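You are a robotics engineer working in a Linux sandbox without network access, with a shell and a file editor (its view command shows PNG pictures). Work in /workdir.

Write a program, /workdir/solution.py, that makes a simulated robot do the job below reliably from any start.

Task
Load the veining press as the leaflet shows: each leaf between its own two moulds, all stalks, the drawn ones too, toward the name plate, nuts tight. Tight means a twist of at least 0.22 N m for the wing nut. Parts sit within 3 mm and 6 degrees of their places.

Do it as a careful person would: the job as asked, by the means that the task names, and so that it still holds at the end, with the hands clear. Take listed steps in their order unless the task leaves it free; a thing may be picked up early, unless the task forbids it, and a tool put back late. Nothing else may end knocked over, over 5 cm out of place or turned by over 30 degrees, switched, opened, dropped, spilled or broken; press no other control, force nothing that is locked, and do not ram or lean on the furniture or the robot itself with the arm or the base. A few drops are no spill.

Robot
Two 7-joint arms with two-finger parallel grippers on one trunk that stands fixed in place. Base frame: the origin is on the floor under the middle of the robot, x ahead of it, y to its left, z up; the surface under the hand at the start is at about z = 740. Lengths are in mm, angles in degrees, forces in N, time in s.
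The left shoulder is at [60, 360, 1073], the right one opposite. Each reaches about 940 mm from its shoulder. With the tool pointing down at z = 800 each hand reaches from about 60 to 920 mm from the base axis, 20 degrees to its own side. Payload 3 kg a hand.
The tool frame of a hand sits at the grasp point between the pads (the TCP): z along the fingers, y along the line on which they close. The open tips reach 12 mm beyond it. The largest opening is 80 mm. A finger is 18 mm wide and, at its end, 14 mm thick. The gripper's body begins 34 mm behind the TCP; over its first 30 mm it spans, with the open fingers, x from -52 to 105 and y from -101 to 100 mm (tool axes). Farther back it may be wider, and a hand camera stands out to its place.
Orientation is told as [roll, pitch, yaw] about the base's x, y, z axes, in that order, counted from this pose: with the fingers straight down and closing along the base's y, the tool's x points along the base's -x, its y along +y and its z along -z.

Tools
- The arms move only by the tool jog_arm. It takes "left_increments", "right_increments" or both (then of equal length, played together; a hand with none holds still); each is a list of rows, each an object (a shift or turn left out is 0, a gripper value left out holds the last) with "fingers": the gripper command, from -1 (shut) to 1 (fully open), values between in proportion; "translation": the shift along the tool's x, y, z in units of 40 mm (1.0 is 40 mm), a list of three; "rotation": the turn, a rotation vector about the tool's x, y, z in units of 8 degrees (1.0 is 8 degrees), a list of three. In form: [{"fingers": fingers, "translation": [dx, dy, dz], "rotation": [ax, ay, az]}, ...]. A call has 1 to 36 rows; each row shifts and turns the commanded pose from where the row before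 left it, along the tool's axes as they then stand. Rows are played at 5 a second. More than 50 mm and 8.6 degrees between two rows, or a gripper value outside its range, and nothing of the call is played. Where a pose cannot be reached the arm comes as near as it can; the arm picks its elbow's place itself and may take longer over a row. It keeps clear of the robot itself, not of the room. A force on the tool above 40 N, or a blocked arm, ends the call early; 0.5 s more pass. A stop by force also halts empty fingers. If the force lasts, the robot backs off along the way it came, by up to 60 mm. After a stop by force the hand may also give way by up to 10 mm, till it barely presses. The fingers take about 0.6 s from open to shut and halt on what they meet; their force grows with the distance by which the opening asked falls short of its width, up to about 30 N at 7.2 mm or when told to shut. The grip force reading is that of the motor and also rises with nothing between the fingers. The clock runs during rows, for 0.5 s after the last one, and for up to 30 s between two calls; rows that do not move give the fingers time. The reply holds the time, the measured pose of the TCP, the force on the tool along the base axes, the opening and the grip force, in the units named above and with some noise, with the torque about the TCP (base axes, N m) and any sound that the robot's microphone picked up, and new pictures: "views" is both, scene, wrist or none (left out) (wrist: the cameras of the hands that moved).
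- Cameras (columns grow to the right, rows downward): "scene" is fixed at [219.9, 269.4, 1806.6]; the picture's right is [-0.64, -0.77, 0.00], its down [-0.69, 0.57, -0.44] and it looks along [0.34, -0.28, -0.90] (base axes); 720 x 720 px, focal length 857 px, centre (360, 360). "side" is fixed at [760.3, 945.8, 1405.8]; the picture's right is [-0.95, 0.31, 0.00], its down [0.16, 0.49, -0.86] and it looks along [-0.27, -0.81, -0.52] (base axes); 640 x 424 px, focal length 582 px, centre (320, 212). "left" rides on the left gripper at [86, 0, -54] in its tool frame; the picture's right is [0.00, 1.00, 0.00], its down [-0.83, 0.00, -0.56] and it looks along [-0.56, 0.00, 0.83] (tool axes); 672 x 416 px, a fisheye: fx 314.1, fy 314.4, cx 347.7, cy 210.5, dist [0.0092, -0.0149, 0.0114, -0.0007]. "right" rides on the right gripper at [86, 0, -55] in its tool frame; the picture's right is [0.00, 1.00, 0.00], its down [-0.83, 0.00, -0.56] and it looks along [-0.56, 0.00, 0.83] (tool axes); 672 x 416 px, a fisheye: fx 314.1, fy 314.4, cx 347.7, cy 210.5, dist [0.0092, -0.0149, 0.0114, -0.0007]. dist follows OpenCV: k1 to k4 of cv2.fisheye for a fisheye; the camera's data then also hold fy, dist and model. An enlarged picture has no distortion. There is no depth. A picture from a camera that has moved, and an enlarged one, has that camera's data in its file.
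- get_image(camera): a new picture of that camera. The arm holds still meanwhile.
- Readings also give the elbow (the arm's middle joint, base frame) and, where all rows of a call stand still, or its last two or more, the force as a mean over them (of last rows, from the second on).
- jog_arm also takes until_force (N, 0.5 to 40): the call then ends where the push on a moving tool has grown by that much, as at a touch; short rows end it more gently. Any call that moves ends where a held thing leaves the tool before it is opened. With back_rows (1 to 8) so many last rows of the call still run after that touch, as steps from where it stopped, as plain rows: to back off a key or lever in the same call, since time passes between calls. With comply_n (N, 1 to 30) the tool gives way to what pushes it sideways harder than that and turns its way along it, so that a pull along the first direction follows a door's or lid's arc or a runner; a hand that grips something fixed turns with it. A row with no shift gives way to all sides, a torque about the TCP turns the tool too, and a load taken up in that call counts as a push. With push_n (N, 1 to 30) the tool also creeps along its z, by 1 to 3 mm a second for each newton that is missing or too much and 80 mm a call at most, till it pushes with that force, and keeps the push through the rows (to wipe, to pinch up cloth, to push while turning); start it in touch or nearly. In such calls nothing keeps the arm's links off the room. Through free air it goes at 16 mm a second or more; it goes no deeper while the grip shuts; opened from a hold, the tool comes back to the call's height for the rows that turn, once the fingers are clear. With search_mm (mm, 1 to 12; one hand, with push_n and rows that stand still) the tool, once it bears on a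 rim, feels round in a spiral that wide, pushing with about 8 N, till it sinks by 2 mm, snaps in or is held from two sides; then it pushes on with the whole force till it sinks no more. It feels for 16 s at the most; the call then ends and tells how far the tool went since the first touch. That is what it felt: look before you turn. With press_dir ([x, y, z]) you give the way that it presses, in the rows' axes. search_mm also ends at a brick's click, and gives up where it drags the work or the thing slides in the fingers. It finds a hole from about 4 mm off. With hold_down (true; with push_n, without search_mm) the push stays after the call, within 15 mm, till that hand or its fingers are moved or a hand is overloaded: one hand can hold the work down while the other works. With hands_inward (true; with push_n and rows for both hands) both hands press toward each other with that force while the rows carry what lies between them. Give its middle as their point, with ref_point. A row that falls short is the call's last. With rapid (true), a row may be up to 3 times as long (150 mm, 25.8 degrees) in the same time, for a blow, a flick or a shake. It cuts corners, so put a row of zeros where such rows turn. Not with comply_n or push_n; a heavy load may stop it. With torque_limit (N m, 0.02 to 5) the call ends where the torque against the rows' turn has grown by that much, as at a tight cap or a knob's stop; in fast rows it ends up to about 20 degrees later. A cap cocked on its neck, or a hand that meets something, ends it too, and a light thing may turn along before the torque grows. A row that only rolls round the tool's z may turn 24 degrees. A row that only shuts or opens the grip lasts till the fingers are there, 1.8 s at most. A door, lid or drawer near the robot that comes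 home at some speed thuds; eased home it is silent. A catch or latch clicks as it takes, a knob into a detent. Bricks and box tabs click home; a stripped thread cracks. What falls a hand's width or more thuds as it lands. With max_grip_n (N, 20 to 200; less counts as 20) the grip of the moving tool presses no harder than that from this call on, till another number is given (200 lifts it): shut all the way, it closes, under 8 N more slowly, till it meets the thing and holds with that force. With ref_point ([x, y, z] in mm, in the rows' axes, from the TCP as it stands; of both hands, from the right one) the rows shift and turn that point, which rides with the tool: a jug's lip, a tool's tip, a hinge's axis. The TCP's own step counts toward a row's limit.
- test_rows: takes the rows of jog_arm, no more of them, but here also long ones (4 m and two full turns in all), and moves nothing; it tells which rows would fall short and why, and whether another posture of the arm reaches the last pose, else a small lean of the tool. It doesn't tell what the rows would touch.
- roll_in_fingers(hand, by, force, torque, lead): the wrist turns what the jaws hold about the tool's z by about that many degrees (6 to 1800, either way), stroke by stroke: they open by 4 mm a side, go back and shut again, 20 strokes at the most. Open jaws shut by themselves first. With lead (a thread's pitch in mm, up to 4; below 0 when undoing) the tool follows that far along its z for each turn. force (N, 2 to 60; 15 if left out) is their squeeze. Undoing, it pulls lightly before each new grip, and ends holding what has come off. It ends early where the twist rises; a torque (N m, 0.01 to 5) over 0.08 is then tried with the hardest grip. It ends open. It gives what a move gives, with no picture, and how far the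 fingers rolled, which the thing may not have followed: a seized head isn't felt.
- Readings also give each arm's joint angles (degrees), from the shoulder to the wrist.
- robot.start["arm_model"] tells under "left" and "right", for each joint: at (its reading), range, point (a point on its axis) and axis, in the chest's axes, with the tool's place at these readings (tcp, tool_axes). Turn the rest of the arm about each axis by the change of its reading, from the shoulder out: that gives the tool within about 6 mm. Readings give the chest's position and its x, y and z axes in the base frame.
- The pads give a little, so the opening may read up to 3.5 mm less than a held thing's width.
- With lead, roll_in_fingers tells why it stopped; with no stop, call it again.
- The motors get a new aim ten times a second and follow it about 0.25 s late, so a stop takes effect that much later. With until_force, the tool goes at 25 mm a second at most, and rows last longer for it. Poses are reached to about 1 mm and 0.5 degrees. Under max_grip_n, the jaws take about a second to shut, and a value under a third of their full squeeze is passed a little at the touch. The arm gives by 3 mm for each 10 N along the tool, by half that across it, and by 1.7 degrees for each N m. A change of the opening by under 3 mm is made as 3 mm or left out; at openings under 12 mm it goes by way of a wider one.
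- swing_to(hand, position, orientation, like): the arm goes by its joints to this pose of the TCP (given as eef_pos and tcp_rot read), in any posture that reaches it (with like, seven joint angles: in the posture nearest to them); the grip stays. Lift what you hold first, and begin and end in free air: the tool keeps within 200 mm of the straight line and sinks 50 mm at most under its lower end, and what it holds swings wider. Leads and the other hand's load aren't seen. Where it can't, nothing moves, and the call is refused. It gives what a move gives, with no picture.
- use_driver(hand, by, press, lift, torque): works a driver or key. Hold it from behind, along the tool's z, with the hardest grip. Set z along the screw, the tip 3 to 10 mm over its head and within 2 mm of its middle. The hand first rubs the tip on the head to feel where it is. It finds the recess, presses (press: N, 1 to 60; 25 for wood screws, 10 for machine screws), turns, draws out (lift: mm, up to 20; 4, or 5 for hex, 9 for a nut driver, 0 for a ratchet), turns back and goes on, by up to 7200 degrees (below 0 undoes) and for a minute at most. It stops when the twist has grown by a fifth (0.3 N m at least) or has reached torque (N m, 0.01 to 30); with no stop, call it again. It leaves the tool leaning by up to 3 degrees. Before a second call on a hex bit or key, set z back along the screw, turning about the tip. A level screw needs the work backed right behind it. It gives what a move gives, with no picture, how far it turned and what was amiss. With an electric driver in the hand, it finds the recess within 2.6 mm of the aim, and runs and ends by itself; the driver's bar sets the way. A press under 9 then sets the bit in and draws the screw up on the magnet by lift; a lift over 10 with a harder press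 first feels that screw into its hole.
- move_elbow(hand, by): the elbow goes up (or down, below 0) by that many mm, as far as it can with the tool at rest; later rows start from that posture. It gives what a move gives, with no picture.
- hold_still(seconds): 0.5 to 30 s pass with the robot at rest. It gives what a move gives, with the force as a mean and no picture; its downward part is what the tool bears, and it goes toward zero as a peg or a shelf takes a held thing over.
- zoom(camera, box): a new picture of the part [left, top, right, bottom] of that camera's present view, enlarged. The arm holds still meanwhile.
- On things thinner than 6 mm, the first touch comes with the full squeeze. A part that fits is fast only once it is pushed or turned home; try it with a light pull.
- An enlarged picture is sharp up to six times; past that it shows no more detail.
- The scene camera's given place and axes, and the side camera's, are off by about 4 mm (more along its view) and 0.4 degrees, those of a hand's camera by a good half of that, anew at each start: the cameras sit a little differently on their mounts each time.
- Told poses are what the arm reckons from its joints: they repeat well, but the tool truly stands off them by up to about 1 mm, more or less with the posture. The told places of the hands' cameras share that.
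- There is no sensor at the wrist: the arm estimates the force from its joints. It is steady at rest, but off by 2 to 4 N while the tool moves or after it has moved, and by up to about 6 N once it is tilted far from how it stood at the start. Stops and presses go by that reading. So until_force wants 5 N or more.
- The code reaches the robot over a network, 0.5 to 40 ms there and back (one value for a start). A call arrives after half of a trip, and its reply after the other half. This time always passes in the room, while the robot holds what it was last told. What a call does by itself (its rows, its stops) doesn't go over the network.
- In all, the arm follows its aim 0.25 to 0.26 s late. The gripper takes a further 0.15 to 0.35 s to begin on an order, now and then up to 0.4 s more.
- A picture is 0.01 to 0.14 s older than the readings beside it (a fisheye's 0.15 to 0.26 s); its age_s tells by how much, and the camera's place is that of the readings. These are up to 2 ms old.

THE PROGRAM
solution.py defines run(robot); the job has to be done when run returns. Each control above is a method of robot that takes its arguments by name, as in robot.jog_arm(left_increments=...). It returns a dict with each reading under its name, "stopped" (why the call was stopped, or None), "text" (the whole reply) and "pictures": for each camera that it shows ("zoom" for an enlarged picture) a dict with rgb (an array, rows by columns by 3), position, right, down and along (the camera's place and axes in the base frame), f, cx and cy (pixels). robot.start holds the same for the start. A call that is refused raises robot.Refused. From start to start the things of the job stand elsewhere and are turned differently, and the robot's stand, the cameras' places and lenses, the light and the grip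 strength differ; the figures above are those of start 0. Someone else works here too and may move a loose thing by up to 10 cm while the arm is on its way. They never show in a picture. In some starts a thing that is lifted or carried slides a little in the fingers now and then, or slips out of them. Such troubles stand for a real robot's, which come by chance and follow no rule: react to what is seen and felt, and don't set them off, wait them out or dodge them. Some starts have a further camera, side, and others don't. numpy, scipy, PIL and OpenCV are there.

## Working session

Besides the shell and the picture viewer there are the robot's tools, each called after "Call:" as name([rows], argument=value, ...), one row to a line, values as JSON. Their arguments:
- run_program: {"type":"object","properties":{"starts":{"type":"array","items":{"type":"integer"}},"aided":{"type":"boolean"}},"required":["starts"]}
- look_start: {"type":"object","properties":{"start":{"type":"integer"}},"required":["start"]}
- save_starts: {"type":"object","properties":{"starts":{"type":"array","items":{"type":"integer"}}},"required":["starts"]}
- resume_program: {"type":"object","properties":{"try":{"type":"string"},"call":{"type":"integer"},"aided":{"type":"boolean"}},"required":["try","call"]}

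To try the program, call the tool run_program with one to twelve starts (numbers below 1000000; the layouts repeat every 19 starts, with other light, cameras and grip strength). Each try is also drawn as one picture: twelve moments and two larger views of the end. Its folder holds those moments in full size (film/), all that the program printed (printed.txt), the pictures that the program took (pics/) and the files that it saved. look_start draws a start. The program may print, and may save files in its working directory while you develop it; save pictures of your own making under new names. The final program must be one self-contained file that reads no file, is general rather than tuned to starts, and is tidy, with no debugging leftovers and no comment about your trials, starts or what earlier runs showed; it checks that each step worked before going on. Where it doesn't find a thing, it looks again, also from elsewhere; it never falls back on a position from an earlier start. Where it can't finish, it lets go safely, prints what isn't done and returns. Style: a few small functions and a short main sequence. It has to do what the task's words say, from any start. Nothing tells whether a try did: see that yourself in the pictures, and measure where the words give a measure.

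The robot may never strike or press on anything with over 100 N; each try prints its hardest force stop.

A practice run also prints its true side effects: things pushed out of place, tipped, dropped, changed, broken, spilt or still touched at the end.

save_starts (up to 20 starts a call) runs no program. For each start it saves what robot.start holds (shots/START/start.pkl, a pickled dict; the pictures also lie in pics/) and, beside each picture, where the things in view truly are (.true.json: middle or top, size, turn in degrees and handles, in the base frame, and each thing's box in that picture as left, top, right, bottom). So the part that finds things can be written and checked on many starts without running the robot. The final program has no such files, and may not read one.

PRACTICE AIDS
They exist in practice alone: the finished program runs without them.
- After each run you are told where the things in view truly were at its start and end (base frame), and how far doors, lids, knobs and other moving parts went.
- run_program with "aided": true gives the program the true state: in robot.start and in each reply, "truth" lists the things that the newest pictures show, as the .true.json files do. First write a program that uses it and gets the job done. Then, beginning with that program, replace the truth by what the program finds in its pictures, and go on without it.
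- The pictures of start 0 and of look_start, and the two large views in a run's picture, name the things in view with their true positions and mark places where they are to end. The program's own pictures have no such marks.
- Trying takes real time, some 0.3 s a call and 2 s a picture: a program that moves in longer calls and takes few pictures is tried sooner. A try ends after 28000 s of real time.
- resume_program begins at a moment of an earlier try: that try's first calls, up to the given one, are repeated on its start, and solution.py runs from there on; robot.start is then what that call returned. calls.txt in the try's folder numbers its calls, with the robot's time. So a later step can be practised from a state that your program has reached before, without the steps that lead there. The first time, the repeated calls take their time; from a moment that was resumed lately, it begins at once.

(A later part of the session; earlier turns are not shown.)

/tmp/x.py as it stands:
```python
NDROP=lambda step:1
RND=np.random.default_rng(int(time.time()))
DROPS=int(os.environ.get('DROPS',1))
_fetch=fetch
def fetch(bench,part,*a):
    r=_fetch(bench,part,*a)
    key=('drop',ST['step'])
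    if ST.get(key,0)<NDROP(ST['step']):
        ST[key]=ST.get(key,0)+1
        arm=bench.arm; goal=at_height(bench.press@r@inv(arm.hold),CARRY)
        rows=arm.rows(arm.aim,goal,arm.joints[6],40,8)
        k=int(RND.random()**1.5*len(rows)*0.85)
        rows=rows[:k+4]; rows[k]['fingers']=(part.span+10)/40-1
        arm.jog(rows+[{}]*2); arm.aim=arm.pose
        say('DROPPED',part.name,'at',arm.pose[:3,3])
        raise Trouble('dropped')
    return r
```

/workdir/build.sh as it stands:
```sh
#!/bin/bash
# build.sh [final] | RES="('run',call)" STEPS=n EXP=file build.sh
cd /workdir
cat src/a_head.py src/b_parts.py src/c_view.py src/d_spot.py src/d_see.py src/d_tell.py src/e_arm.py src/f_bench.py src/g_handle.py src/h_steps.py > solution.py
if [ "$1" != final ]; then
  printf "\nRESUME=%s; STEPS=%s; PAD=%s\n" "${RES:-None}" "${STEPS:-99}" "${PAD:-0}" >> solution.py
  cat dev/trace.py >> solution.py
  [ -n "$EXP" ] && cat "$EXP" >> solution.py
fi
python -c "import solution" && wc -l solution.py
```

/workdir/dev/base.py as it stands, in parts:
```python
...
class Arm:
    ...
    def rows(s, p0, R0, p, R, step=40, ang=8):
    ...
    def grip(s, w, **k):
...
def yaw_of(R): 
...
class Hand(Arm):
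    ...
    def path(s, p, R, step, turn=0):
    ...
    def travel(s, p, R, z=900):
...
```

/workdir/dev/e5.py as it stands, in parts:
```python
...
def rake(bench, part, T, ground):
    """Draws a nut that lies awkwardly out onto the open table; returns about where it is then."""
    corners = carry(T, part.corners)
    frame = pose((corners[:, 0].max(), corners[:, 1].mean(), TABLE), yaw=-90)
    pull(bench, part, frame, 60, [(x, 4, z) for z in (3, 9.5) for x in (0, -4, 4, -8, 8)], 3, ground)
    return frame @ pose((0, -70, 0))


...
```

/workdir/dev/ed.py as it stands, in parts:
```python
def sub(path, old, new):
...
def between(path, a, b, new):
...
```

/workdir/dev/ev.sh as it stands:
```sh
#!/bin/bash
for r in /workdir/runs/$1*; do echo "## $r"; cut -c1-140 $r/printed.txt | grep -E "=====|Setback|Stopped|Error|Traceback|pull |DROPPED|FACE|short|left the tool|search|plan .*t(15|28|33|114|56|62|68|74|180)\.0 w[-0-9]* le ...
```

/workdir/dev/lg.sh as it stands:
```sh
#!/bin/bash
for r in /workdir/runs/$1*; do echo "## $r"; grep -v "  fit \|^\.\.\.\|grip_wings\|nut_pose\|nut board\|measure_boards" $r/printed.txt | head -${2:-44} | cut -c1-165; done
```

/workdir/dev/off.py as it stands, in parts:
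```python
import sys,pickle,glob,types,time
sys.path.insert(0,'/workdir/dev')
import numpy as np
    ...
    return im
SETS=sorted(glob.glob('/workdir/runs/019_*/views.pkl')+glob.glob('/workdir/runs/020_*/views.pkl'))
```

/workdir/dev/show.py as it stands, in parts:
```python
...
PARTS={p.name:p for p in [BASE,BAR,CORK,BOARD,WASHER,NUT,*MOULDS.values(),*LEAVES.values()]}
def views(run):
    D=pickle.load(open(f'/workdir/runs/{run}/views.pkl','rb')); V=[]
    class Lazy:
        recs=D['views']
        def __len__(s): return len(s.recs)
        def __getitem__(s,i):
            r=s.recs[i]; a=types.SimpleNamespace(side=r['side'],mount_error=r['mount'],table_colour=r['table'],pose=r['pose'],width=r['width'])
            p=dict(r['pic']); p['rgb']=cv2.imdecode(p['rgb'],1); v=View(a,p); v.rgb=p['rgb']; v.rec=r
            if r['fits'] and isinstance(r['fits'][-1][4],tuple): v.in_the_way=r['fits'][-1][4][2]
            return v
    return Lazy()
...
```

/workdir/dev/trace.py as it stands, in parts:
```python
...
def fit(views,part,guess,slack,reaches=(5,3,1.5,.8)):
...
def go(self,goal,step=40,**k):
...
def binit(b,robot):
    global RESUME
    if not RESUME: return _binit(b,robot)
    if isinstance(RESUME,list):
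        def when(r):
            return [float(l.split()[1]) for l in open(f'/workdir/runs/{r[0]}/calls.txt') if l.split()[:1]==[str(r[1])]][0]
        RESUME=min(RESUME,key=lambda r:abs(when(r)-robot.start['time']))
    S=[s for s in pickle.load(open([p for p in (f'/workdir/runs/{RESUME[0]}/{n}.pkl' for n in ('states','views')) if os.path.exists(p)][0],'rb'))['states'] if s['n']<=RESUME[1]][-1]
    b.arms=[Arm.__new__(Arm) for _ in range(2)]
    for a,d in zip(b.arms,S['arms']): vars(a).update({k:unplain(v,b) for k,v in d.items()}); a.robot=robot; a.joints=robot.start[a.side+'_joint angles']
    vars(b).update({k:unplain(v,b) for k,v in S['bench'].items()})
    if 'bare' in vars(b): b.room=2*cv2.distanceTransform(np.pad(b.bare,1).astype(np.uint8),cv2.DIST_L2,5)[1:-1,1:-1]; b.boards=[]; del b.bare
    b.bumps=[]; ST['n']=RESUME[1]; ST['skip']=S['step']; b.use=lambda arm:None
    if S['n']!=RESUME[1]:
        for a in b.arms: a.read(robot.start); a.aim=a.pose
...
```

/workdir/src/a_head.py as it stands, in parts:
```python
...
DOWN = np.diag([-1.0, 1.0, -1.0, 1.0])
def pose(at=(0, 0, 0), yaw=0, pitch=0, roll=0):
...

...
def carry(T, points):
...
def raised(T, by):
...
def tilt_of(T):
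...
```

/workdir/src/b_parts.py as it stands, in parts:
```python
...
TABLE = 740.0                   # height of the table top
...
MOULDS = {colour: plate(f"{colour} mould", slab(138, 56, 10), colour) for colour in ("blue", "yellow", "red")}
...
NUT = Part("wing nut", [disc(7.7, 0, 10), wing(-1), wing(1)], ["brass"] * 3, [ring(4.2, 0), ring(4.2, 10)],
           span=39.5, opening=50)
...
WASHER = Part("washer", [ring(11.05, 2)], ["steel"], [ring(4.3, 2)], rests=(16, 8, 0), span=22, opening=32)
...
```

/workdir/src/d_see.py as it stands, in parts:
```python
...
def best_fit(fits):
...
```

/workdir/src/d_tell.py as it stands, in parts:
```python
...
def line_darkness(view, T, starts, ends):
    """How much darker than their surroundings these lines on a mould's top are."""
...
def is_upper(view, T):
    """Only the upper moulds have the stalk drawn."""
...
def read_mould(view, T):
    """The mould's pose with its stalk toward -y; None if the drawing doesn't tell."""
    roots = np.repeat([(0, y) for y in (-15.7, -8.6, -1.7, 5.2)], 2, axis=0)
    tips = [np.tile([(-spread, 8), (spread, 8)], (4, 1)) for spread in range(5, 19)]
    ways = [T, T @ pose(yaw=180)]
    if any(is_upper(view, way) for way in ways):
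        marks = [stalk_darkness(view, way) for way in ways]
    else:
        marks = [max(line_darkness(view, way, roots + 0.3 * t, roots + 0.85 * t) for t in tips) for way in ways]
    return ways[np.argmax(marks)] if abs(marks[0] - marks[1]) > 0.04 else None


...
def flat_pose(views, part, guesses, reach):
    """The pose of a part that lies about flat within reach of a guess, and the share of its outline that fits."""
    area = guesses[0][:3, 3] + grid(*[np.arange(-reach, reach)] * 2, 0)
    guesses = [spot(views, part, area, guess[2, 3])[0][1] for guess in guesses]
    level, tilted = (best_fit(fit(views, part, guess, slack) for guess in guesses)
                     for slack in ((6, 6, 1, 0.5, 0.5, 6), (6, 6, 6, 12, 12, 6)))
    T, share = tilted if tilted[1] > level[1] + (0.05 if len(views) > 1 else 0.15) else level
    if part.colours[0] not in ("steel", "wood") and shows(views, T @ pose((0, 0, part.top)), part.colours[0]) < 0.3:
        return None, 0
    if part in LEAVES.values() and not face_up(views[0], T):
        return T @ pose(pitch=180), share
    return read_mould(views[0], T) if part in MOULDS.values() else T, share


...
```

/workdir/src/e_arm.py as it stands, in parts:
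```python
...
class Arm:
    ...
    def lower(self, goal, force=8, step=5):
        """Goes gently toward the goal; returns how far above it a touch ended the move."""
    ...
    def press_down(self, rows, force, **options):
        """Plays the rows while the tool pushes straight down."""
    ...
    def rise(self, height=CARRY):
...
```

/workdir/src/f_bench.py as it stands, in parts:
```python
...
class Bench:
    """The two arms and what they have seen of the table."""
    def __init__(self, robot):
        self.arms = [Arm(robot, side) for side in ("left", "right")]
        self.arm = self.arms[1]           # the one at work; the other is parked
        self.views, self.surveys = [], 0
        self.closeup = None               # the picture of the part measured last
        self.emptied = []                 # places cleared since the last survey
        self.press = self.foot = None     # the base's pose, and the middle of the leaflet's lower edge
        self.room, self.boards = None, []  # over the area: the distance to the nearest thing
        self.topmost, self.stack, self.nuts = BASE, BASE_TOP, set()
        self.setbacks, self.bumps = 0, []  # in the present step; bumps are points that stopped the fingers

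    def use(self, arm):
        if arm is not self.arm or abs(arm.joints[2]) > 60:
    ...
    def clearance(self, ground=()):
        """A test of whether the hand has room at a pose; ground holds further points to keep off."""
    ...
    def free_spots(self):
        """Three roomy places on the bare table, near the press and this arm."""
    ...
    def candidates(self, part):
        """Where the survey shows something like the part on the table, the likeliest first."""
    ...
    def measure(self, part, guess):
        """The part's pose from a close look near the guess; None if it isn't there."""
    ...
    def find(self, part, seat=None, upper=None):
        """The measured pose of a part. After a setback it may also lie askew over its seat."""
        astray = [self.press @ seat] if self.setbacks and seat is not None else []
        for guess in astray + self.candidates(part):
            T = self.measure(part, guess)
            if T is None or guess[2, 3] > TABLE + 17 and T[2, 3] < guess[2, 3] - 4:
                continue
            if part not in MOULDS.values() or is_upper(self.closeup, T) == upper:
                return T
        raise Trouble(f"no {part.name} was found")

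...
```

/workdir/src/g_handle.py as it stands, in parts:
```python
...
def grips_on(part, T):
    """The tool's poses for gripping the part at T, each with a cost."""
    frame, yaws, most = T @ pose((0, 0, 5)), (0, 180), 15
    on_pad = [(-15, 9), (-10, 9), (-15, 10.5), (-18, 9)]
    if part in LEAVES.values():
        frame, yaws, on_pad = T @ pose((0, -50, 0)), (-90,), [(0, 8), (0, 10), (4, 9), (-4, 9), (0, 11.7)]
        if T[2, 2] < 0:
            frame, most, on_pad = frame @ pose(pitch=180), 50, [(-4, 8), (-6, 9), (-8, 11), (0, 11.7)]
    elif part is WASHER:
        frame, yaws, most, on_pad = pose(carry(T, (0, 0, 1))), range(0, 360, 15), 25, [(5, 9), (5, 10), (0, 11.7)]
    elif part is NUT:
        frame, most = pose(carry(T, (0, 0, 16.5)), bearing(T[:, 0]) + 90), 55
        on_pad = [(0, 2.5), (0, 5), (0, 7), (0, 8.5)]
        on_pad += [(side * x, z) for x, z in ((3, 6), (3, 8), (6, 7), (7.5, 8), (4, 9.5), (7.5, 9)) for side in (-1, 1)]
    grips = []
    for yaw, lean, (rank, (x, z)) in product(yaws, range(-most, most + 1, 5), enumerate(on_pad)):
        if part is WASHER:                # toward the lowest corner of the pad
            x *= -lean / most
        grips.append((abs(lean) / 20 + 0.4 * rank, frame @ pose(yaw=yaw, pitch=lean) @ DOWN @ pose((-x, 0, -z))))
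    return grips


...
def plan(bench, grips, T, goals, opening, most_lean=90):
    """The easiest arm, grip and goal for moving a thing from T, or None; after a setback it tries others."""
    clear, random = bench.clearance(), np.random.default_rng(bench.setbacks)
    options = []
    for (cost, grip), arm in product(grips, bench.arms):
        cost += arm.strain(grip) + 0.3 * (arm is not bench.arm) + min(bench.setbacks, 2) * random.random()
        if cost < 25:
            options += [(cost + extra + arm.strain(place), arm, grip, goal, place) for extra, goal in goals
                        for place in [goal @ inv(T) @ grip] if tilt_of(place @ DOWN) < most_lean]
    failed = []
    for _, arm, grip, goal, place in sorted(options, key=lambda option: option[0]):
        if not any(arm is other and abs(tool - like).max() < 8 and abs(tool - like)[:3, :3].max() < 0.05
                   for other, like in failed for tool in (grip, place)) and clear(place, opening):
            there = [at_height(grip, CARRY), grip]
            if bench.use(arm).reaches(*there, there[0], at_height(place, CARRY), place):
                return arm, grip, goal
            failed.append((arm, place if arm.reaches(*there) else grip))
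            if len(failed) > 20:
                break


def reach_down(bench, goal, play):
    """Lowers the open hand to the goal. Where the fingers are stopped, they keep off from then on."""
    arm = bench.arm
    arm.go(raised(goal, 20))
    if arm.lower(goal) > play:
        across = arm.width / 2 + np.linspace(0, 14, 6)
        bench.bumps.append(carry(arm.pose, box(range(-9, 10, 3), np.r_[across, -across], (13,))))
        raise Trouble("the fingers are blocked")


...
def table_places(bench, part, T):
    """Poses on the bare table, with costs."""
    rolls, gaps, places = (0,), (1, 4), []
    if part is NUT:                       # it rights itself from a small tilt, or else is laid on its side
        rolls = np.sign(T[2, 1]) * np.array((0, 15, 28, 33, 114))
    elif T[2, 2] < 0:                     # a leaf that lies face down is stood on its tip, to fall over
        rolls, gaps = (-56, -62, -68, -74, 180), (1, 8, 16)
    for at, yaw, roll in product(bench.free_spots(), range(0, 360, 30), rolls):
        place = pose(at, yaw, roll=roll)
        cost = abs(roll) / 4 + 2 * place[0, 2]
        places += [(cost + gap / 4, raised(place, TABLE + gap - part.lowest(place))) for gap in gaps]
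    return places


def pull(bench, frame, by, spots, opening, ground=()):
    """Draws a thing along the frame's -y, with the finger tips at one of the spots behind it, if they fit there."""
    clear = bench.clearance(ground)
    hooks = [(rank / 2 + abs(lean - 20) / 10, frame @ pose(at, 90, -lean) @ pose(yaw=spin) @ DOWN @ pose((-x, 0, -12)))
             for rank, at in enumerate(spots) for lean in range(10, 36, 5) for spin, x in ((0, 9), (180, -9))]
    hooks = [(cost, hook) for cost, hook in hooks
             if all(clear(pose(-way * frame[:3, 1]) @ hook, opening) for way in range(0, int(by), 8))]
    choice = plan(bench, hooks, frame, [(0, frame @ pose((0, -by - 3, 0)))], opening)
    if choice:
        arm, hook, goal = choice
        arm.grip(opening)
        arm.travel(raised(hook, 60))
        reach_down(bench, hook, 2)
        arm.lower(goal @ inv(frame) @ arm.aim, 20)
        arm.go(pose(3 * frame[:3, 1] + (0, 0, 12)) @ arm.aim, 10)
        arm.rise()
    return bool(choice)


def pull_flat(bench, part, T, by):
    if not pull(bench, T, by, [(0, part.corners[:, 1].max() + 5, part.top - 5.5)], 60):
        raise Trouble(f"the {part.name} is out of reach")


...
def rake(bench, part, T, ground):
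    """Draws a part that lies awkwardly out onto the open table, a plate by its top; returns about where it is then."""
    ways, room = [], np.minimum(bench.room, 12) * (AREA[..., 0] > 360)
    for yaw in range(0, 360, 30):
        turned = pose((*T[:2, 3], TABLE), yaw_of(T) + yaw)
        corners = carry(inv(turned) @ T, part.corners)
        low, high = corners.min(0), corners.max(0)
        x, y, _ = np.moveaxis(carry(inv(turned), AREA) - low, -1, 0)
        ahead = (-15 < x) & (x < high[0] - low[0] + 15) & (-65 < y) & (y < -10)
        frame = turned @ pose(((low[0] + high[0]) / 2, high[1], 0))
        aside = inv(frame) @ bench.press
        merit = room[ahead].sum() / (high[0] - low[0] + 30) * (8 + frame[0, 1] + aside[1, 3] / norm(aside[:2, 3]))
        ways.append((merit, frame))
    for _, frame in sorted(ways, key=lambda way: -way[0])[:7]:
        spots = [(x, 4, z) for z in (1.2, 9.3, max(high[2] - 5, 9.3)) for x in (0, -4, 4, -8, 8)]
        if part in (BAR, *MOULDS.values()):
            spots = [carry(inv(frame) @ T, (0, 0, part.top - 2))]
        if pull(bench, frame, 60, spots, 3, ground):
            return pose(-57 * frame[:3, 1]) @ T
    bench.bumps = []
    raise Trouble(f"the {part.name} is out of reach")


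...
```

View /tmp/a.png

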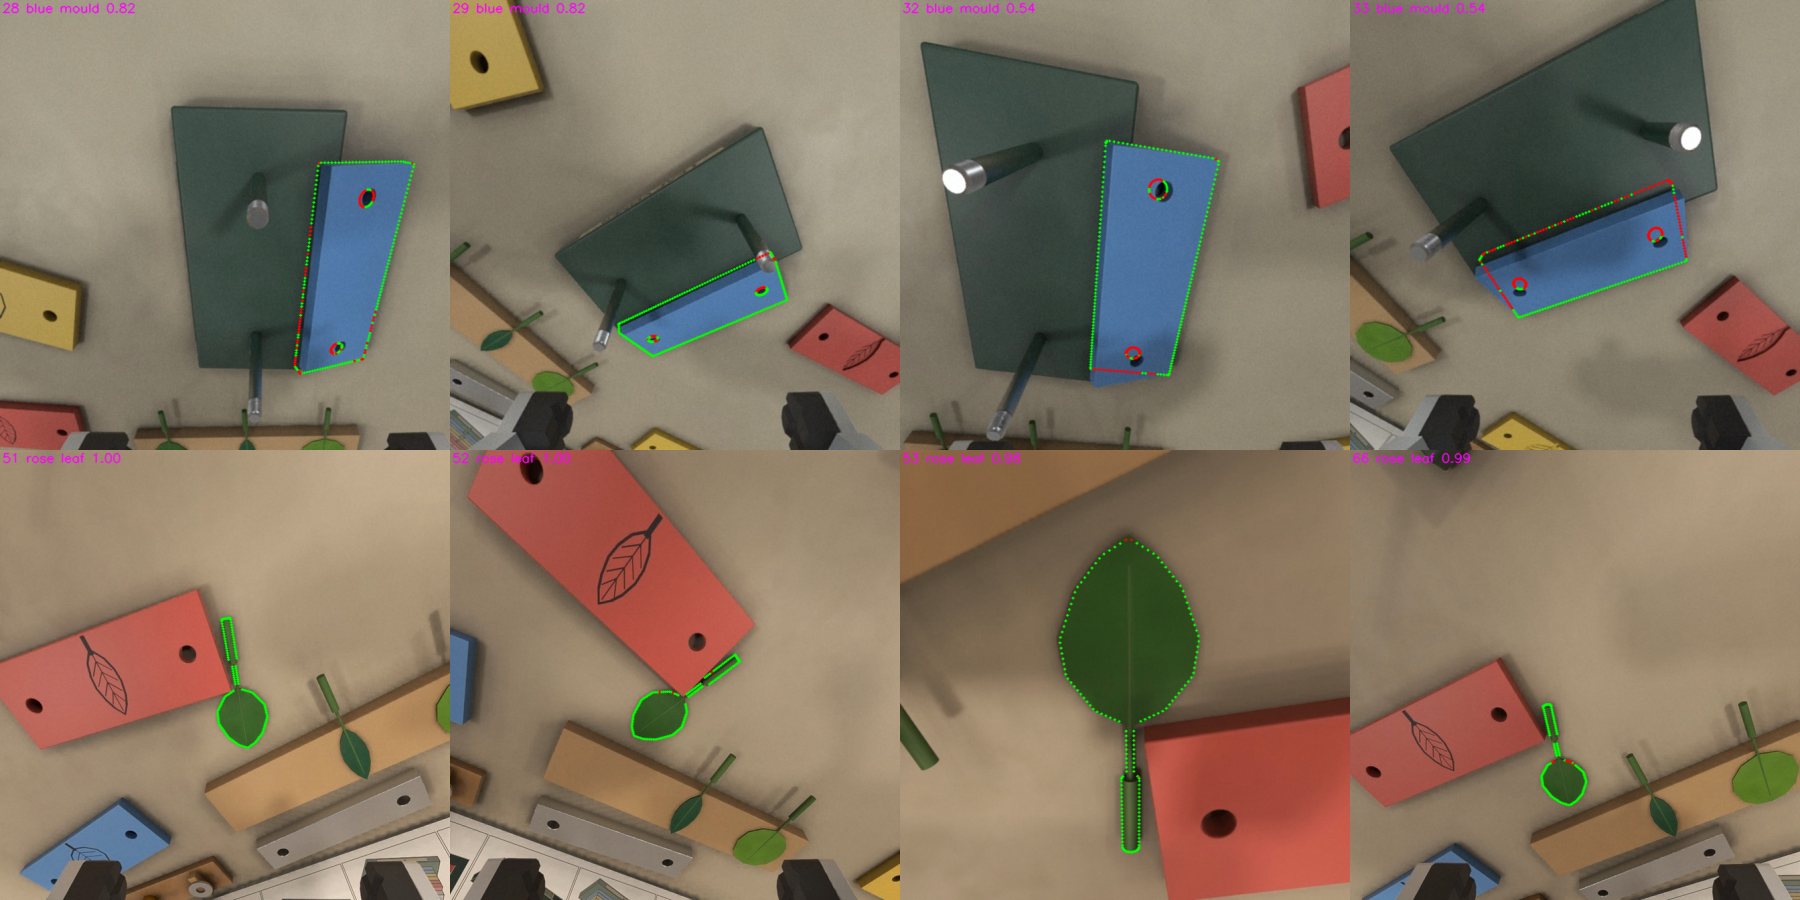

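```bash
cd /workdir/dev && cp -r ../src /tmp/src_before_flip && python - <<'E'
from ed import *
# --- face-down moulds
sub('src/d_tell.py','''    """The mould's pose with its stalk toward -y; None if the drawing doesn't tell."""''',
'''    """The mould's pose with its stalk toward -y, or face down if it is blank; None if the drawing doesn't tell."""''')
sub('src/d_tell.py','''    return ways[np.argmax(marks)] if''','''    if max(marks) < 0.025:
        return T @ pose((0, 0, 10), roll=180)
    return ways[np.argmax(marks)] if''')
sub('src/d_tell.py','''    level, tilted = (best_fit(fit(views, part, guess, slack) for guess in guesses)
                     for slack in ((6, 6, 1, 0.5, 0.5, 6), (6, 6, 6, 12, 12, 6)))
''','''    level = tilted = best_fit(fit(views, part, guess, (6, 6, 1, 0.5, 0.5, 6)) for guess in guesses)
    for _ in range(2 * (level[1] < 0.95)):
        starts = guesses + [tilted[0] @ pose((0, 0, z), roll=roll) for z in (0, 6) for roll in (-20, 0, 20)]
        tilted = best_fit(fit(views, part, start, (6, 6, 6, 12, 12, 6), (8, 5, 3, 1.5, 0.8)) for start in starts)
''')
sub('src/f_bench.py','''            if part not in MOULDS.values() or is_upper(self.closeup, T) == upper:
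''','''            if part not in MOULDS.values() or (self.setbacks if T[2, 2] < 0 else is_upper(self.closeup, T) == upper):
''')
sub('src/g_handle.py','''    frame, yaws, most = T @ pose((0, 0, 5)), (0, 180), 15
''','''    frame, ends, yaws, most = T @ pose((0, 0, 5)), (0,), (0, 180), 15
''')
sub('src/g_handle.py','''    grips = []
    for yaw, lean, (rank, (x, z)) in product(yaws, range(-most, most + 1, 5), enumerate(on_pad)):
        if part is WASHER:                # toward the lowest corner of the pad
            x *= -lean / most
        grips.append((abs(lean) / 20 + 0.4 * rank, frame @ pose(yaw=yaw, pitch=lean) @ DOWN @ pose((-x, 0, -z))))
''','''    elif T[2, 2] < 0:
        frame, ends, most, on_pad = frame @ pose(roll=180), (-55, 55), 40, [(-6, 9), (6, 9)]
    grips = []
    for end, yaw, lean, (rank, (x, z)) in product(ends, yaws, range(-most, most + 1, 5), enumerate(on_pad)):
        if part is WASHER:                # toward the lowest corner of the pad
            x *= -lean / most
        grips.append((abs(lean) / 20 + 0.4 * rank, frame @ pose((end, 0, 0), yaw, lean) @ DOWN @ pose((-x, 0, -z))))
''')
between('src/g_handle.py','''    elif T[2, 2] < 0:                     # a leaf that lies''','''        places += [''','''    elif T[2, 2] < 0:                     # what lies face down is stood on its end, to fall over
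        rolls, gaps = (-56, -62, -68, -74, 180), (1, 8, 16)
    for at, yaw, roll in product(bench.free_spots(), range(0, 360, 30), rolls):
        place = pose(at, yaw, pitch=roll) if part in MOULDS.values() else pose(at, yaw, roll=roll)
        cost = abs(roll) / 4 + 2 * place[0, 2] * (part is NUT)
''')
# --- dragging by the top
between('src/g_handle.py','def pull(','def pull_flat(','''def pull(bench, frame, by, spots, opening, ground=(), press=0):
    """Draws a thing along the frame's -y, with the finger tips at one of the spots: behind it, or pressing on it."""
    clear = bench.clearance(ground)
    hooks = [(rank / 2 + abs(lean - 20) / 10, frame @ pose(at, 90, -lean) @ pose(yaw=spin) @ DOWN @ pose((-x, 0, -12)))
             for rank, at in enumerate(spots) for lean in range(10, 36, 5) for spin, x in ((0, 9), (180, -9))]
    hooks = [(cost, hook) for cost, hook in hooks
             if all(clear(pose(-way * frame[:3, 1]) @ hook, opening) for way in range(0, int(by), 8))]
    choice = plan(bench, hooks, frame, [(0, frame @ pose((0, -by - 3, 0)))], opening)
    if choice:
        arm, hook, goal = choice
        arm.grip(opening)
        arm.travel(raised(hook, 60))
        reach_down(bench, hook, 2)
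        end = goal @ inv(frame) @ arm.aim
        if press:
            arm.press_down([{}] * 5 + arm.rows(arm.aim, end, arm.joints[6], 4, 8), press)
        else:
            arm.lower(end, 20)
        arm.go(pose(3 * frame[:3, 1] + (0, 0, 12)) @ arm.aim, 10)
        arm.rise()
    return bool(choice)


''')
between('src/g_handle.py','''        ways.append((merit, frame))''','''            return pose(-57''','''        ways.append((merit * bench.random.uniform(1, 1.3), frame))
    for _, frame in sorted(ways, key=lambda way: -way[0])[:7]:
        spots, press = [carry(inv(frame) @ T, (0, 0, part.top / 2)) + (0, 0, part.top / 2 + 1.5)], 6
        if part is NUT:
            heights = (1.2, 9.3, carry(T, part.corners)[:, 2].max() - TABLE - 5)
            spots, press = [(x, 4, z) for z in heights for x in (0, -4, 4, -8, 8)], 0
        if pull(bench, frame, 60, spots, 3, ground, press):
''')
sub('src/g_handle.py','open table, a plate by its top; returns','open table; returns')
sub('src/g_handle.py','''    clear, random = bench.clearance(), np.random.default_rng(bench.setbacks)
    options = []
''','''    clear, options = bench.clearance(), []
''')
sub('src/g_handle.py','* random.random()','* bench.random.random()')
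sub('src/g_handle.py','if arm.lower(goal) > play:','if arm.lower(goal, 8, 3) > play:')
sub('src/f_bench.py','''stopped the fingers
''','''stopped the fingers
        self.random = np.random.default_rng(0)
''')
sub('dev/trace.py',"b.bumps=[];","b.bumps=[]; b.random=np.random.default_rng(0);")
E
cat > /tmp/t2.py <<'E'
import sys,re; sys.path[:0]=['/workdir/dev']
from show import *
import off
np.set_printoptions(precision=1,suppress=True)
def marks(view,T):
    roots = np.repeat([(0, y) for y in (-15.7, -8.6, -1.7, 5.2)], 2, axis=0)
    tips = [np.tile([(-spread, 8), (spread, 8)], (4, 1)) for spread in range(5, 19)]
    return [round(float(max(line_darkness(view, way, roots + 0.3 * t, roots + 0.85 * t) for t in tips)),3) for way in (T,T@pose(yaw=180))]
V=views('059_start137'); part=PARTS['blue mould']
for idx,g in (([28,29],(481,254,758)),([32,33],(504,312,740)),([45,46],(504,312,740)),([30,31],(690,-22,740))):
    vs=[V[i] for i in idx]; t=time.time()
    T,q=flat_pose(vs,part,[pose(g)],109)
    print(idx,T[:3,3],round(yaw_of(T),1),round(tilt_of(T),1),round(q,2),marks(vs[0],T@pose((0,0,10),roll=180) if T[2,2]<0 else T),round(time.time()-t,1))
for run in sorted(os.listdir('/workdir/runs')):
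    if not run.startswith(('054','055','056')) or not os.path.exists(f'/workdir/runs/{run}/views.pkl'): continue
    V=views(run); out=[]
    for l in open(f'/workdir/runs/{run}/printed.txt'):
        m=re.search(r'\] measure (.* mould) v(\d+) \[(.*)\] y(\S+) t(\S+) q(\S+)',l)
        if m and float(m[5])<1:
            T=pose(np.array(m[3].split(),float),float(m[4])); v=V[int(m[2])]
            if not is_upper(v,T): out.append(max(marks(v,T)))
    print(run,out)
E
python /tmp/t2.py; cat x_flip.py
```

```text
[28, 29] [504.2 312.4 762.9] -14.5 156.0 0.98 [0.003, 0.002] 1.3
[32, 33] [504.7 312.3 762.2] -14.7 156.5 1.0 [0.003, 0.003] 1.3
[45, 46] [504.8 312.3 761.5] -14.6 157.3 1.0 [0.002, 0.005] 1.3
[30, 31] [690.5 -23.6 741.3] -97.9 0.1 1.0 [0.075, 0.003] 0.3
054_start114 [0.141, 0.206, 0.125]
054_start115 [0.131, 0.169, 0.094]
054_start116 [0.22, 0.272, 0.164]
054_start117 [0.2, 0.275, 0.15]
055_start118 [0.164, 0.241, 0.121]
055_start119 [0.142, 0.201, 0.129]
055_start120 [0.168, 0.169, 0.241, 0.098]
055_start127 [0.154, 0.187, 0.123]
055_start135 [0.167, 0.212, 0.139]
056_start120 [0.168, 0.237, 0.099, 0.089]
056_start129 [0.183, 0.284, 0.166]
056_start130 [0.191, 0.265, 0.258, 0.158, 0.144, 0.151]
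056_start132 [0.28, 0.328, 0.194]
_fu=face_up
def face_up(v,T):
    ST['fu']=ST.get('fu',0)+1
    return _fu(v,T) if ST['fu']>1 else False
```

```bash
cd /workdir && cat dev/x_flip.py > dev/x_flip2.py && cat >> dev/x_flip2.py <<'E'
_rm=read_mould
def read_mould(v,T):
    ST['rm']=ST.get('rm',0)+1
    return _rm(v,T) if ST['rm']>1 else T@pose((0,0,10),roll=180)
_find=Bench.find
def find(b,part,seat=None,upper=None):
    if part in MOULDS.values() and not ST.get('rm'): return b.measure(part,b.candidates(part)[0])
    return _find(b,part,seat,upper)
Bench.find=find
_og=open_grips
def open_grips(clear,part,T):
    if T[2,3]<752 and T[2,2]<0 and ST.get('fu' if 'leaf' in part.name else 'rm',0)>1 and not ST.get(('og',part.name)):
        ST[('og',part.name)]=1; return []
    return _og(clear,part,T)
E
grep "===== 1 " runs/056_start132/printed.txt runs/055_start118/printed.txt; grep -m1 "candidates blue" runs/056_start132/printed.txt runs/055_start118/printed.txt
```

```text
runs/056_start132/printed.txt:[90 112s] ===== 1 stack_plate blue mould
runs/055_start118/printed.txt:[83 108s] ===== 1 stack_plate blue mould
runs/056_start132/printed.txt:[90 112s] candidates blue mould [[614, 276], [694, -126]]
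runs/055_start118/printed.txt:[83 108s] candidates blue mould [[578, 462], [690, -24]]
```

```bash
cd /workdir && RES="[('056_start132',90),('055_start118',83)]" STEPS=2 PAD=25 EXP=dev/x_flip2.py ./build.sh
```

```text
1468 solution.py
```

Call:
resume_program(try="056_start132", call=90)

```text
start 132: the program ran to its end; ended at 496 s after 224 calls; force stops 0; side effects: none; picture: runs/060_start132/film.png
truly, at the start (base frame, mm): veining press base middle [386.0, 148.0, 789.0], turned -13.0 degrees; blue lower mould middle [615.0, 276.0, 745.0], turned -85.0 degrees; wired rose leaf middle [626.0, 10.0, 755.0], turned -103.0 degrees; blue upper mould middle [693.0, -128.0, 745.0], turned -96.0 degrees; yellow lower mould middle [699.0, 297.0, 745.0], turned -86.0 degrees; wired round leaf middle [658.0, 154.0, 755.0], turned -103.0 degrees; yellow upper mould middle [373.0, -74.0, 745.0], turned -73.0 degrees; red lower mould middle [476.0, 300.0, 745.0], turned -63.0 degrees; wired willow leaf middle [642.0, 82.0, 755.0], turned -103.0 degrees; red upper mould middle [541.0, -162.0, 745.0], turned -69.0 degrees; press bar middle [759.0, 92.0, 746.0], turned -87.0 degrees; washer middle [766.0, 316.0, 757.0], turned -90.0 degrees; washer middle [766.0, -84.0, 757.0], turned -90.0 degrees; wing nut middle [766.0, 255.0, 759.0], turned -90.0 degrees; wing nut middle [766.0, -145.0, 759.0], turned -90.0 degrees; cork block middle [659.0, 78.0, 747.0], turned -103.0 degrees
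truly, at the end (base frame, mm): veining press base middle [386.0, 148.0, 789.0], turned -13.0 degrees; blue lower mould middle [386.0, 148.0, 763.0], turned -12.0 degrees; wired rose leaf middle [382.0, 129.0, 766.0], turned -12.0 degrees; blue upper mould middle [693.0, -128.0, 745.0], turned -96.0 degrees; yellow lower mould middle [699.0, 297.0, 745.0], turned -86.0 degrees; wired round leaf middle [658.0, 154.0, 755.0], turned -103.0 degrees; yellow upper mould middle [373.0, -74.0, 745.0], turned -73.0 degrees; red lower mould middle [476.0, 300.0, 745.0], turned -63.0 degrees; wired willow leaf middle [642.0, 82.0, 755.0], turned -103.0 degrees; red upper mould middle [541.0, -162.0, 745.0], turned -69.0 degrees; press bar middle [759.0, 92.0, 746.0], turned -87.0 degrees; washer middle [766.0, 316.0, 757.0], turned -90.0 degrees; washer middle [766.0, -84.0, 757.0], turned -90.0 degrees; wing nut middle [766.0, 255.0, 759.0], turned -90.0 degrees; wing nut middle [766.0, -145.0, 759.0], turned -90.0 degrees; cork block middle [659.0, 78.0, 747.0], turned -103.0 degrees
                                                                                                                                                                                                                                                                                                                                                                                                                                                                                                                                                                                                                                                                                                                                                                                                                                                                                                                                                                                                                                                                                                                                                                                                                                                                                                                                                       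                                                                                                                                                                                                                                                                                                                                                                                                                                                                                                                                                                                                                                                                                                                                                                                                                                                                                                                                                                                                                                                                                                                                                                                                                              END real 343 s
```

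```bash
cd /workdir && dev/lg.sh 060 70
```

```text
## /workdir/runs/060_start132
[90 0s] ===== 1 stack_plate blue mould
[90 0s] candidates blue mould [[614, 276], [692, -126]]
[94 117s] measure blue mould v4 [614.8 276.1 750.6] y-84.5 t179.9 q1.00 shows 1.00
[94 117s] plan 62 grips: none
[95 117s] plan 62 grips: left grip [609.6 330.1 756.4] y-84.5 t30.0 w-81 goal [520.   10.  801.7] y-180.0 t62.0 w-141 lean 88
[106 137s] take blue mould w 55.8
[121 165s] measure blue mould v7 [506.3   9.1 750.2] y-178.7 t179.8 q1.00 shows 1.00
[121 165s] plan 0 grips: none
[121 165s] plan 0 grips: none
[124 172s] plan 10 grips: right grip [506.2  13.4 766.2] y-268.7 t20.0 w-51 goal [507.1 -25.9 740. ] y1.3 t0.0 w-57 lean 20
[130 187s] press_down {} to [507.6 -48.1 764.4] w2.8 F[-1.8  0.3  6.1] 
[132 190s] pull True [505.7  37.1 740. ] y1.3 t0.0 by 60
[136 196s] measure blue mould v8 [508.2 -49.8 750.5] y-177.9 t179.6 q1.00 shows 1.00
[136 196s] plan 65 grips: none
[137 196s] plan 65 grips: right grip [564.3 -47.7 756.6] y2.1 t39.6 w30 goal [518.    8.  801.7] y-120.0 t62.0 w-22 lean 78
[148 216s] take blue mould w 55.8
[163 241s] measure blue mould v11 [506.1  -3.8 741.2] y-122.8 t0.2 q1.00 shows 1.00
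[164 244s] park right twisted [137.8, 55.2, -136.8, 156.5, 35.6, 73.7, -25.4]
[166 247s] plan 40 grips: left grip [514.2   8.8 755.3] y-122.8 t0.2 w-85 goal [386.5 147.9 758. ] y-12.5 t0.0 w21 lean 0
[176 263s] take blue mould w 55.8
[198 297s] ===== 2 lay_leaf rose leaf
[198 297s] candidates rose leaf [[646, 4], [662, 76], [564, 102], [580, 174], [678, 148]]
[203 306s] measure rose leaf v17 [645.1   5.3 754.7] y-102.5 t179.9 q0.99 shows 1.00
[203 306s] plan 69 grips: none
[204 306s] plan 69 grips: left grip [587.6  18.1 762.1] y-192.5 t50.1 w-160 goal [556.  472.  761.4] y-120.0 t68.0 w-45 lean 62
[215 331s] take rose leaf w 4.0
[231 359s] face_up FACE DOWN
[231 359s] measure rose leaf v20 [543.6 480.9 741.5] y-120.8 t179.8 q1.00 shows 1.00
[231 359s] plan 0 grips: none
[231 359s] plan 0 grips: none
[232 359s] plan 11 grips: left grip [541.4 477.1 758.5] y59.2 t20.0 w46 goal [550.2 531.  740. ] y-210.8 t0.0 w41 lean 20
[239 375s] press_down {} to [574.1 530.9 757. ] w2.0 F[ 0.3 -3.3  6.9] 
[241 378s] pull True [517.9 476.9 740. ] y-210.8 t0.0 by 60
[246 384s] face_up FACE DOWN
[246 384s] measure rose leaf v21 [576.3 534.6 741.5] y-121.9 t179.8 q1.00 shows 1.00
[246 384s] plan 14 grips: none
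[247 384s] plan 14 grips: left grip [531.1 562.7 755.7] y-211.9 t50.1 w125 goal [556.  472.  762.1] y-120.0 t74.0 w-45 lean 56
[256 402s] lower touch 2.6 at [530.7 561.8 755. ] aim [530.7 562.  752.4]
[259 408s] take rose leaf w 3.6
[277 440s] measure rose leaf v24 [540.  480.4 741.4] y-117.0 t0.1 q1.00 shows 1.00
[278 440s] plan 5 grips: left grip [495.4 503.1 754.2] y-207.0 t0.1 w135 goal [386.3 147.9 767.7] y-12.5 t0.0 w-63 lean 0
[287 457s] lower touch 1.2 at [495.7 502.2 752.4] aim [495.3 502.6 751.2]
[290 462s] take rose leaf w 3.8
                                                                                                                                                                     
```

```bash
cd /workdir && PAD=25 EXP=/tmp/x.py ./build.sh
```

```text
1467 solution.py
```

Call:
run_program(starts=[137,144])

```text
start 137: the program ran to its end; ended at 1959 s after 1415 calls; force stops 0; side effects: press lower0 was dropped, not set down; press upper0 was dropped, not set down; press bar was dropped, not set down; press lower1 was dropped, not set down; press upper1 was dropped, not set down; picture: runs/061_start137/film.png
truly, at the start (base frame, mm): veining press base middle [481.0, 254.0, 789.0], turned -15.0 degrees; blue lower mould middle [579.0, 461.0, 745.0], turned -64.0 degrees; wired rose leaf middle [634.0, 129.0, 755.0], turned -102.0 degrees; blue upper mould middle [690.0, -24.0, 745.0], turned -98.0 degrees; yellow lower mould middle [696.0, 483.0, 745.0], turned -84.0 degrees; wired round leaf middle [665.0, 274.0, 755.0], turned -102.0 degrees; yellow upper mould middle [456.0, 53.0, 745.0], turned -124.0 degrees; red lower mould middle [428.0, 466.0, 745.0], turned -74.0 degrees; wired willow leaf middle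 [650.0, 202.0, 755.0], turned -102.0 degrees; red upper mould middle [584.0, -16.0, 745.0], turned -110.0 degrees; press bar middle [760.0, 246.0, 746.0], turned -92.0 degrees; washer middle [766.0, 466.0, 757.0], turned -90.0 degrees; washer middle [766.0, 66.0, 757.0], turned -90.0 degrees; wing nut middle [766.0, 405.0, 759.0], turned -90.0 degrees; wing nut middle [766.0, 5.0, 759.0], turned -90.0 degrees; red rose pick middle [677.0, -277.0, 769.0], turned -90.0 degrees
truly, at the end (base frame, mm): veining press base middle [481.0, 254.0, 789.0], turned -15.0 degrees; blue lower mould middle [482.0, 253.0, 763.0], turned -15.0 degrees; wired rose leaf middle [476.0, 235.0, 766.0], turned -15.0 degrees; blue upper mould middle [482.0, 254.0, 773.0], turned -15.0 degrees; yellow lower mould middle [481.0, 254.0, 783.0], turned -15.0 degrees; wired round leaf middle [394.0, 370.0, 742.0], turned -55.0 degrees; yellow upper mould middle [481.0, 253.0, 793.0], turned -15.0 degrees; red lower mould middle [482.0, 254.0, 803.0], turned -15.0 degrees; wired willow leaf middle [476.0, 236.0, 806.0], turned -17.0 degrees; red upper mould middle [482.0, 254.0, 813.0], turned -14.0 degrees; press bar middle [716.0, 249.0, 746.0], turned -109.0 degrees; washer middle [766.0, 466.0, 757.0], turned -90.0 degrees; washer middle [766.0, 66.0, 757.0], turned -90.0 degrees; wing nut middle [766.0, 405.0, 759.0], turned -90.0 degrees; wing nut middle [766.0, 5.0, 759.0], turned -90.0 degrees; cork block middle [646.0, 206.0, 747.0], turned -105.0 degrees
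                                                                                                                                                                                                                                                                                                                                                                                                                                                                                                                                                                                                                                                                                                                                                                                                                                                                                                                                                                                                                                                                                                                                                                                                                                                                                                                                                                                                                                                                                                                                                                                                                                                                                                                                                                                                                                                                                                                                                                                                                                                                                                                                                                                                                                                                                                                                                                                                                                                                                                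                                                                                    END real 1704 s

start 144: the program ran to its end; ended at 1893 s after 1313 calls; force stops 0; side effects: press lower0 was dropped, not set down; press lower2 was dropped, not set down; press lower1 was dropped, not set down; picture: runs/061_start144/film.png
truly, at the start (base frame, mm): veining press base middle [382.0, 96.0, 789.0], turned -168.0 degrees; blue lower mould middle [568.0, 345.0, 745.0], turned -83.0 degrees; wired rose leaf middle [681.0, 11.0, 755.0], turned -89.0 degrees; blue upper mould middle [692.0, -152.0, 745.0], turned -82.0 degrees; yellow lower mould middle [667.0, 357.0, 745.0], turned -91.0 degrees; wired round leaf middle [677.0, 159.0, 755.0], turned -89.0 degrees; yellow upper mould middle [462.0, -116.0, 745.0], turned -118.0 degrees; red lower mould middle [470.0, 271.0, 745.0], turned -82.0 degrees; wired willow leaf middle [679.0, 85.0, 755.0], turned -89.0 degrees; red upper mould middle [579.0, -28.0, 745.0], turned -102.0 degrees; press bar middle [760.0, 53.0, 746.0], turned -86.0 degrees; washer middle [746.0, 394.0, 757.0], turned -91.0 degrees; washer middle [766.0, -84.0, 757.0], turned -90.0 degrees; wing nut middle [745.0, 333.0, 759.0], turned -91.0 degrees; wing nut middle [766.0, -145.0, 759.0], turned -90.0 degrees; red rose pick middle [677.0, -427.0, 769.0], turned -90.0 degrees
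truly, at the end (base frame, mm): veining press base middle [382.0, 96.0, 789.0], turned -168.0 degrees; blue lower mould middle [382.0, 96.0, 763.0], turned -168.0 degrees; wired rose leaf middle [378.0, 115.0, 766.0], turned -169.0 degrees; blue upper mould middle [383.0, 97.0, 773.0], turned -168.0 degrees; yellow lower mould middle [383.0, 96.0, 783.0], turned -168.0 degrees; wired round leaf middle [378.0, 116.0, 786.0], turned -168.0 degrees; yellow upper mould middle [382.0, 96.0, 793.0], turned -168.0 degrees; red lower mould middle [442.0, 212.0, 755.0], turned -109.0 degrees; wired willow leaf middle [679.0, 87.0, 755.0], turned -88.0 degrees; red upper mould middle [581.0, -20.0, 745.0], turned -101.0 degrees; press bar middle [760.0, 53.0, 746.0], turned -86.0 degrees; washer middle [746.0, 394.0, 757.0], turned -91.0 degrees; washer middle [766.0, -84.0, 757.0], turned -90.0 degrees; wing nut middle [745.0, 333.0, 759.0], turned -91.0 degrees; wing nut middle [766.0, -145.0, 759.0], turned -90.0 degrees; cork block middle [697.0, 88.0, 747.0], turned -88.0 degrees
                                                                                                                                                                                                                                                                                                                                                                                                                                                                                                                                                                                                                                                                                                                                                                                                                                                                                                                                                                                                                                                                                                                                                                                                                                                                                                                                                        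                                                                                                                                                                                                                                                                                                                                                                                                                                                                                                                                                                                                                                                                                                                                                                                                                                                                                                                                                                                                                                                                                                                                                                                                                            END real 1597 s
```

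```bash
cd /workdir && ./build.sh final && dev/ev.sh 061 60 | grep -v "search_mm" | uniq -f2 | cut -c1-130
```

```text
1324 solution.py
## /workdir/runs/061_start137
[83 110s] ===== 1 stack_plate blue mould
[99 132s] DROPPED blue mould at [512.7 350.1 885.6]
[178 238s] ===== 2 lay_leaf rose leaf
[195 269s] DROPPED rose leaf at [555.  161.3 885.3]
[277 390s] ===== 3 stack_plate blue mould True
[293 414s] DROPPED blue mould at [610.8  87.9 884.1]
[369 518s] ===== 4 stack_plate yellow mould
[389 548s] DROPPED yellow mould at [492.3 284.6 885.1]
[472 656s] ===== 5 lay_leaf round leaf
[488 687s] DROPPED round leaf at [581.5 255.6 885.3]
[570 807s] ===== 6 stack_plate yellow mould True
[586 833s] DROPPED yellow mould at [467.5 256.9 886. ]
[663 936s] ===== 7 stack_plate red mould
[679 959s] DROPPED red mould at [469.3 257.9 884.2]
[739 1045s] pull True [545.  283.7 740. ] y-147.0 t0.0 by 60
[778 1097s] ===== 8 lay_leaf willow leaf
[794 1127s] DROPPED willow leaf at [524.7 205.7 885.5]
[844 1198s] pull False [599.4 241.  740. ] y-7.4 t0.0 by 60
[844 1198s] pull False [618.8 248.4 740. ] y-37.4 t0.0 by 60
[854 1216s] pull True [573.8 189.6 740. ] y-217.4 t0.0 by 60
[901 1281s] ===== 9 stack_plate red mould True
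[917 1304s] DROPPED red mould at [548.4  84.9 885.4]
[995 1410s] ===== 10 stack_plate press bar
[1036 1466s] pull True [674.9 198.7 740.9] y-105.1 t0.1 by 30
[1045 1479s] pull True [759.6 246.6 741.7] y-91.9 t0.4 by 34
[1061 1501s] DROPPED press bar at [622.7 261.  885.4]
Setback: no press bar was found
Stopped: too many setbacks. Not done: press bar, looking for the small parts, washer, washer, wing nut, wing nut, last check of a 
## /workdir/runs/061_start144
[89 110s] ===== 1 stack_plate blue mould
[105 134s] DROPPED blue mould at [411.9 123.2 885.4]
[191 260s] ===== 2 lay_leaf rose leaf
[210 297s] DROPPED rose leaf at [549.4  59.4 885.5]
[269 385s] jog : the held thing left the tool; the commanded pose is now the measured one
Setback: the right arm was stopped: : the held thing left the tool; the commanded pose is now the measured one
[316 454s] face_up FACE DOWN
[317 454s] plan 47 grips: right grip [703.3   6.7 774.3] y-14.2 t25.8 w44 goal [ 562.  -246.   762.1] y-30.0 t74.0 w-49 lean 61
[385 566s] ===== 3 stack_plate blue mould True
[401 589s] DROPPED blue mould at [545.1 -49.1 885.1]
[478 699s] ===== 4 stack_plate yellow mould
[500 730s] DROPPED yellow mould at [559.7 262.8 885.4]
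[584 850s] ===== 5 lay_leaf round leaf
[601 885s] jog : the held thing left the tool; the commanded pose is now the measured one
Setback: the right arm was stopped: : the held thing left the tool; the commanded pose is now the measured one
[668 997s] DROPPED round leaf at [395.2 145.8 885.5]
[759 1134s] ===== 6 stack_plate yellow mould True
[775 1156s] DROPPED yellow mould at [367.4  94.8 884.9]
[830 1239s] pull True [413.1  64.  740. ] y11.2 t0.0 by 60
[848 1273s] pull True [417.   54.3 740. ] y11.2 t0.0 by 60
[889 1338s] ===== 7 stack_plate red mould
[905 1360s] DROPPED red mould at [429.2 184.  885.2]
Setback: no red mould was found
Stopped: too many setbacks. Not done: lower red mould, willow leaf, upper red mould, press bar, looking for the small parts, washe
```

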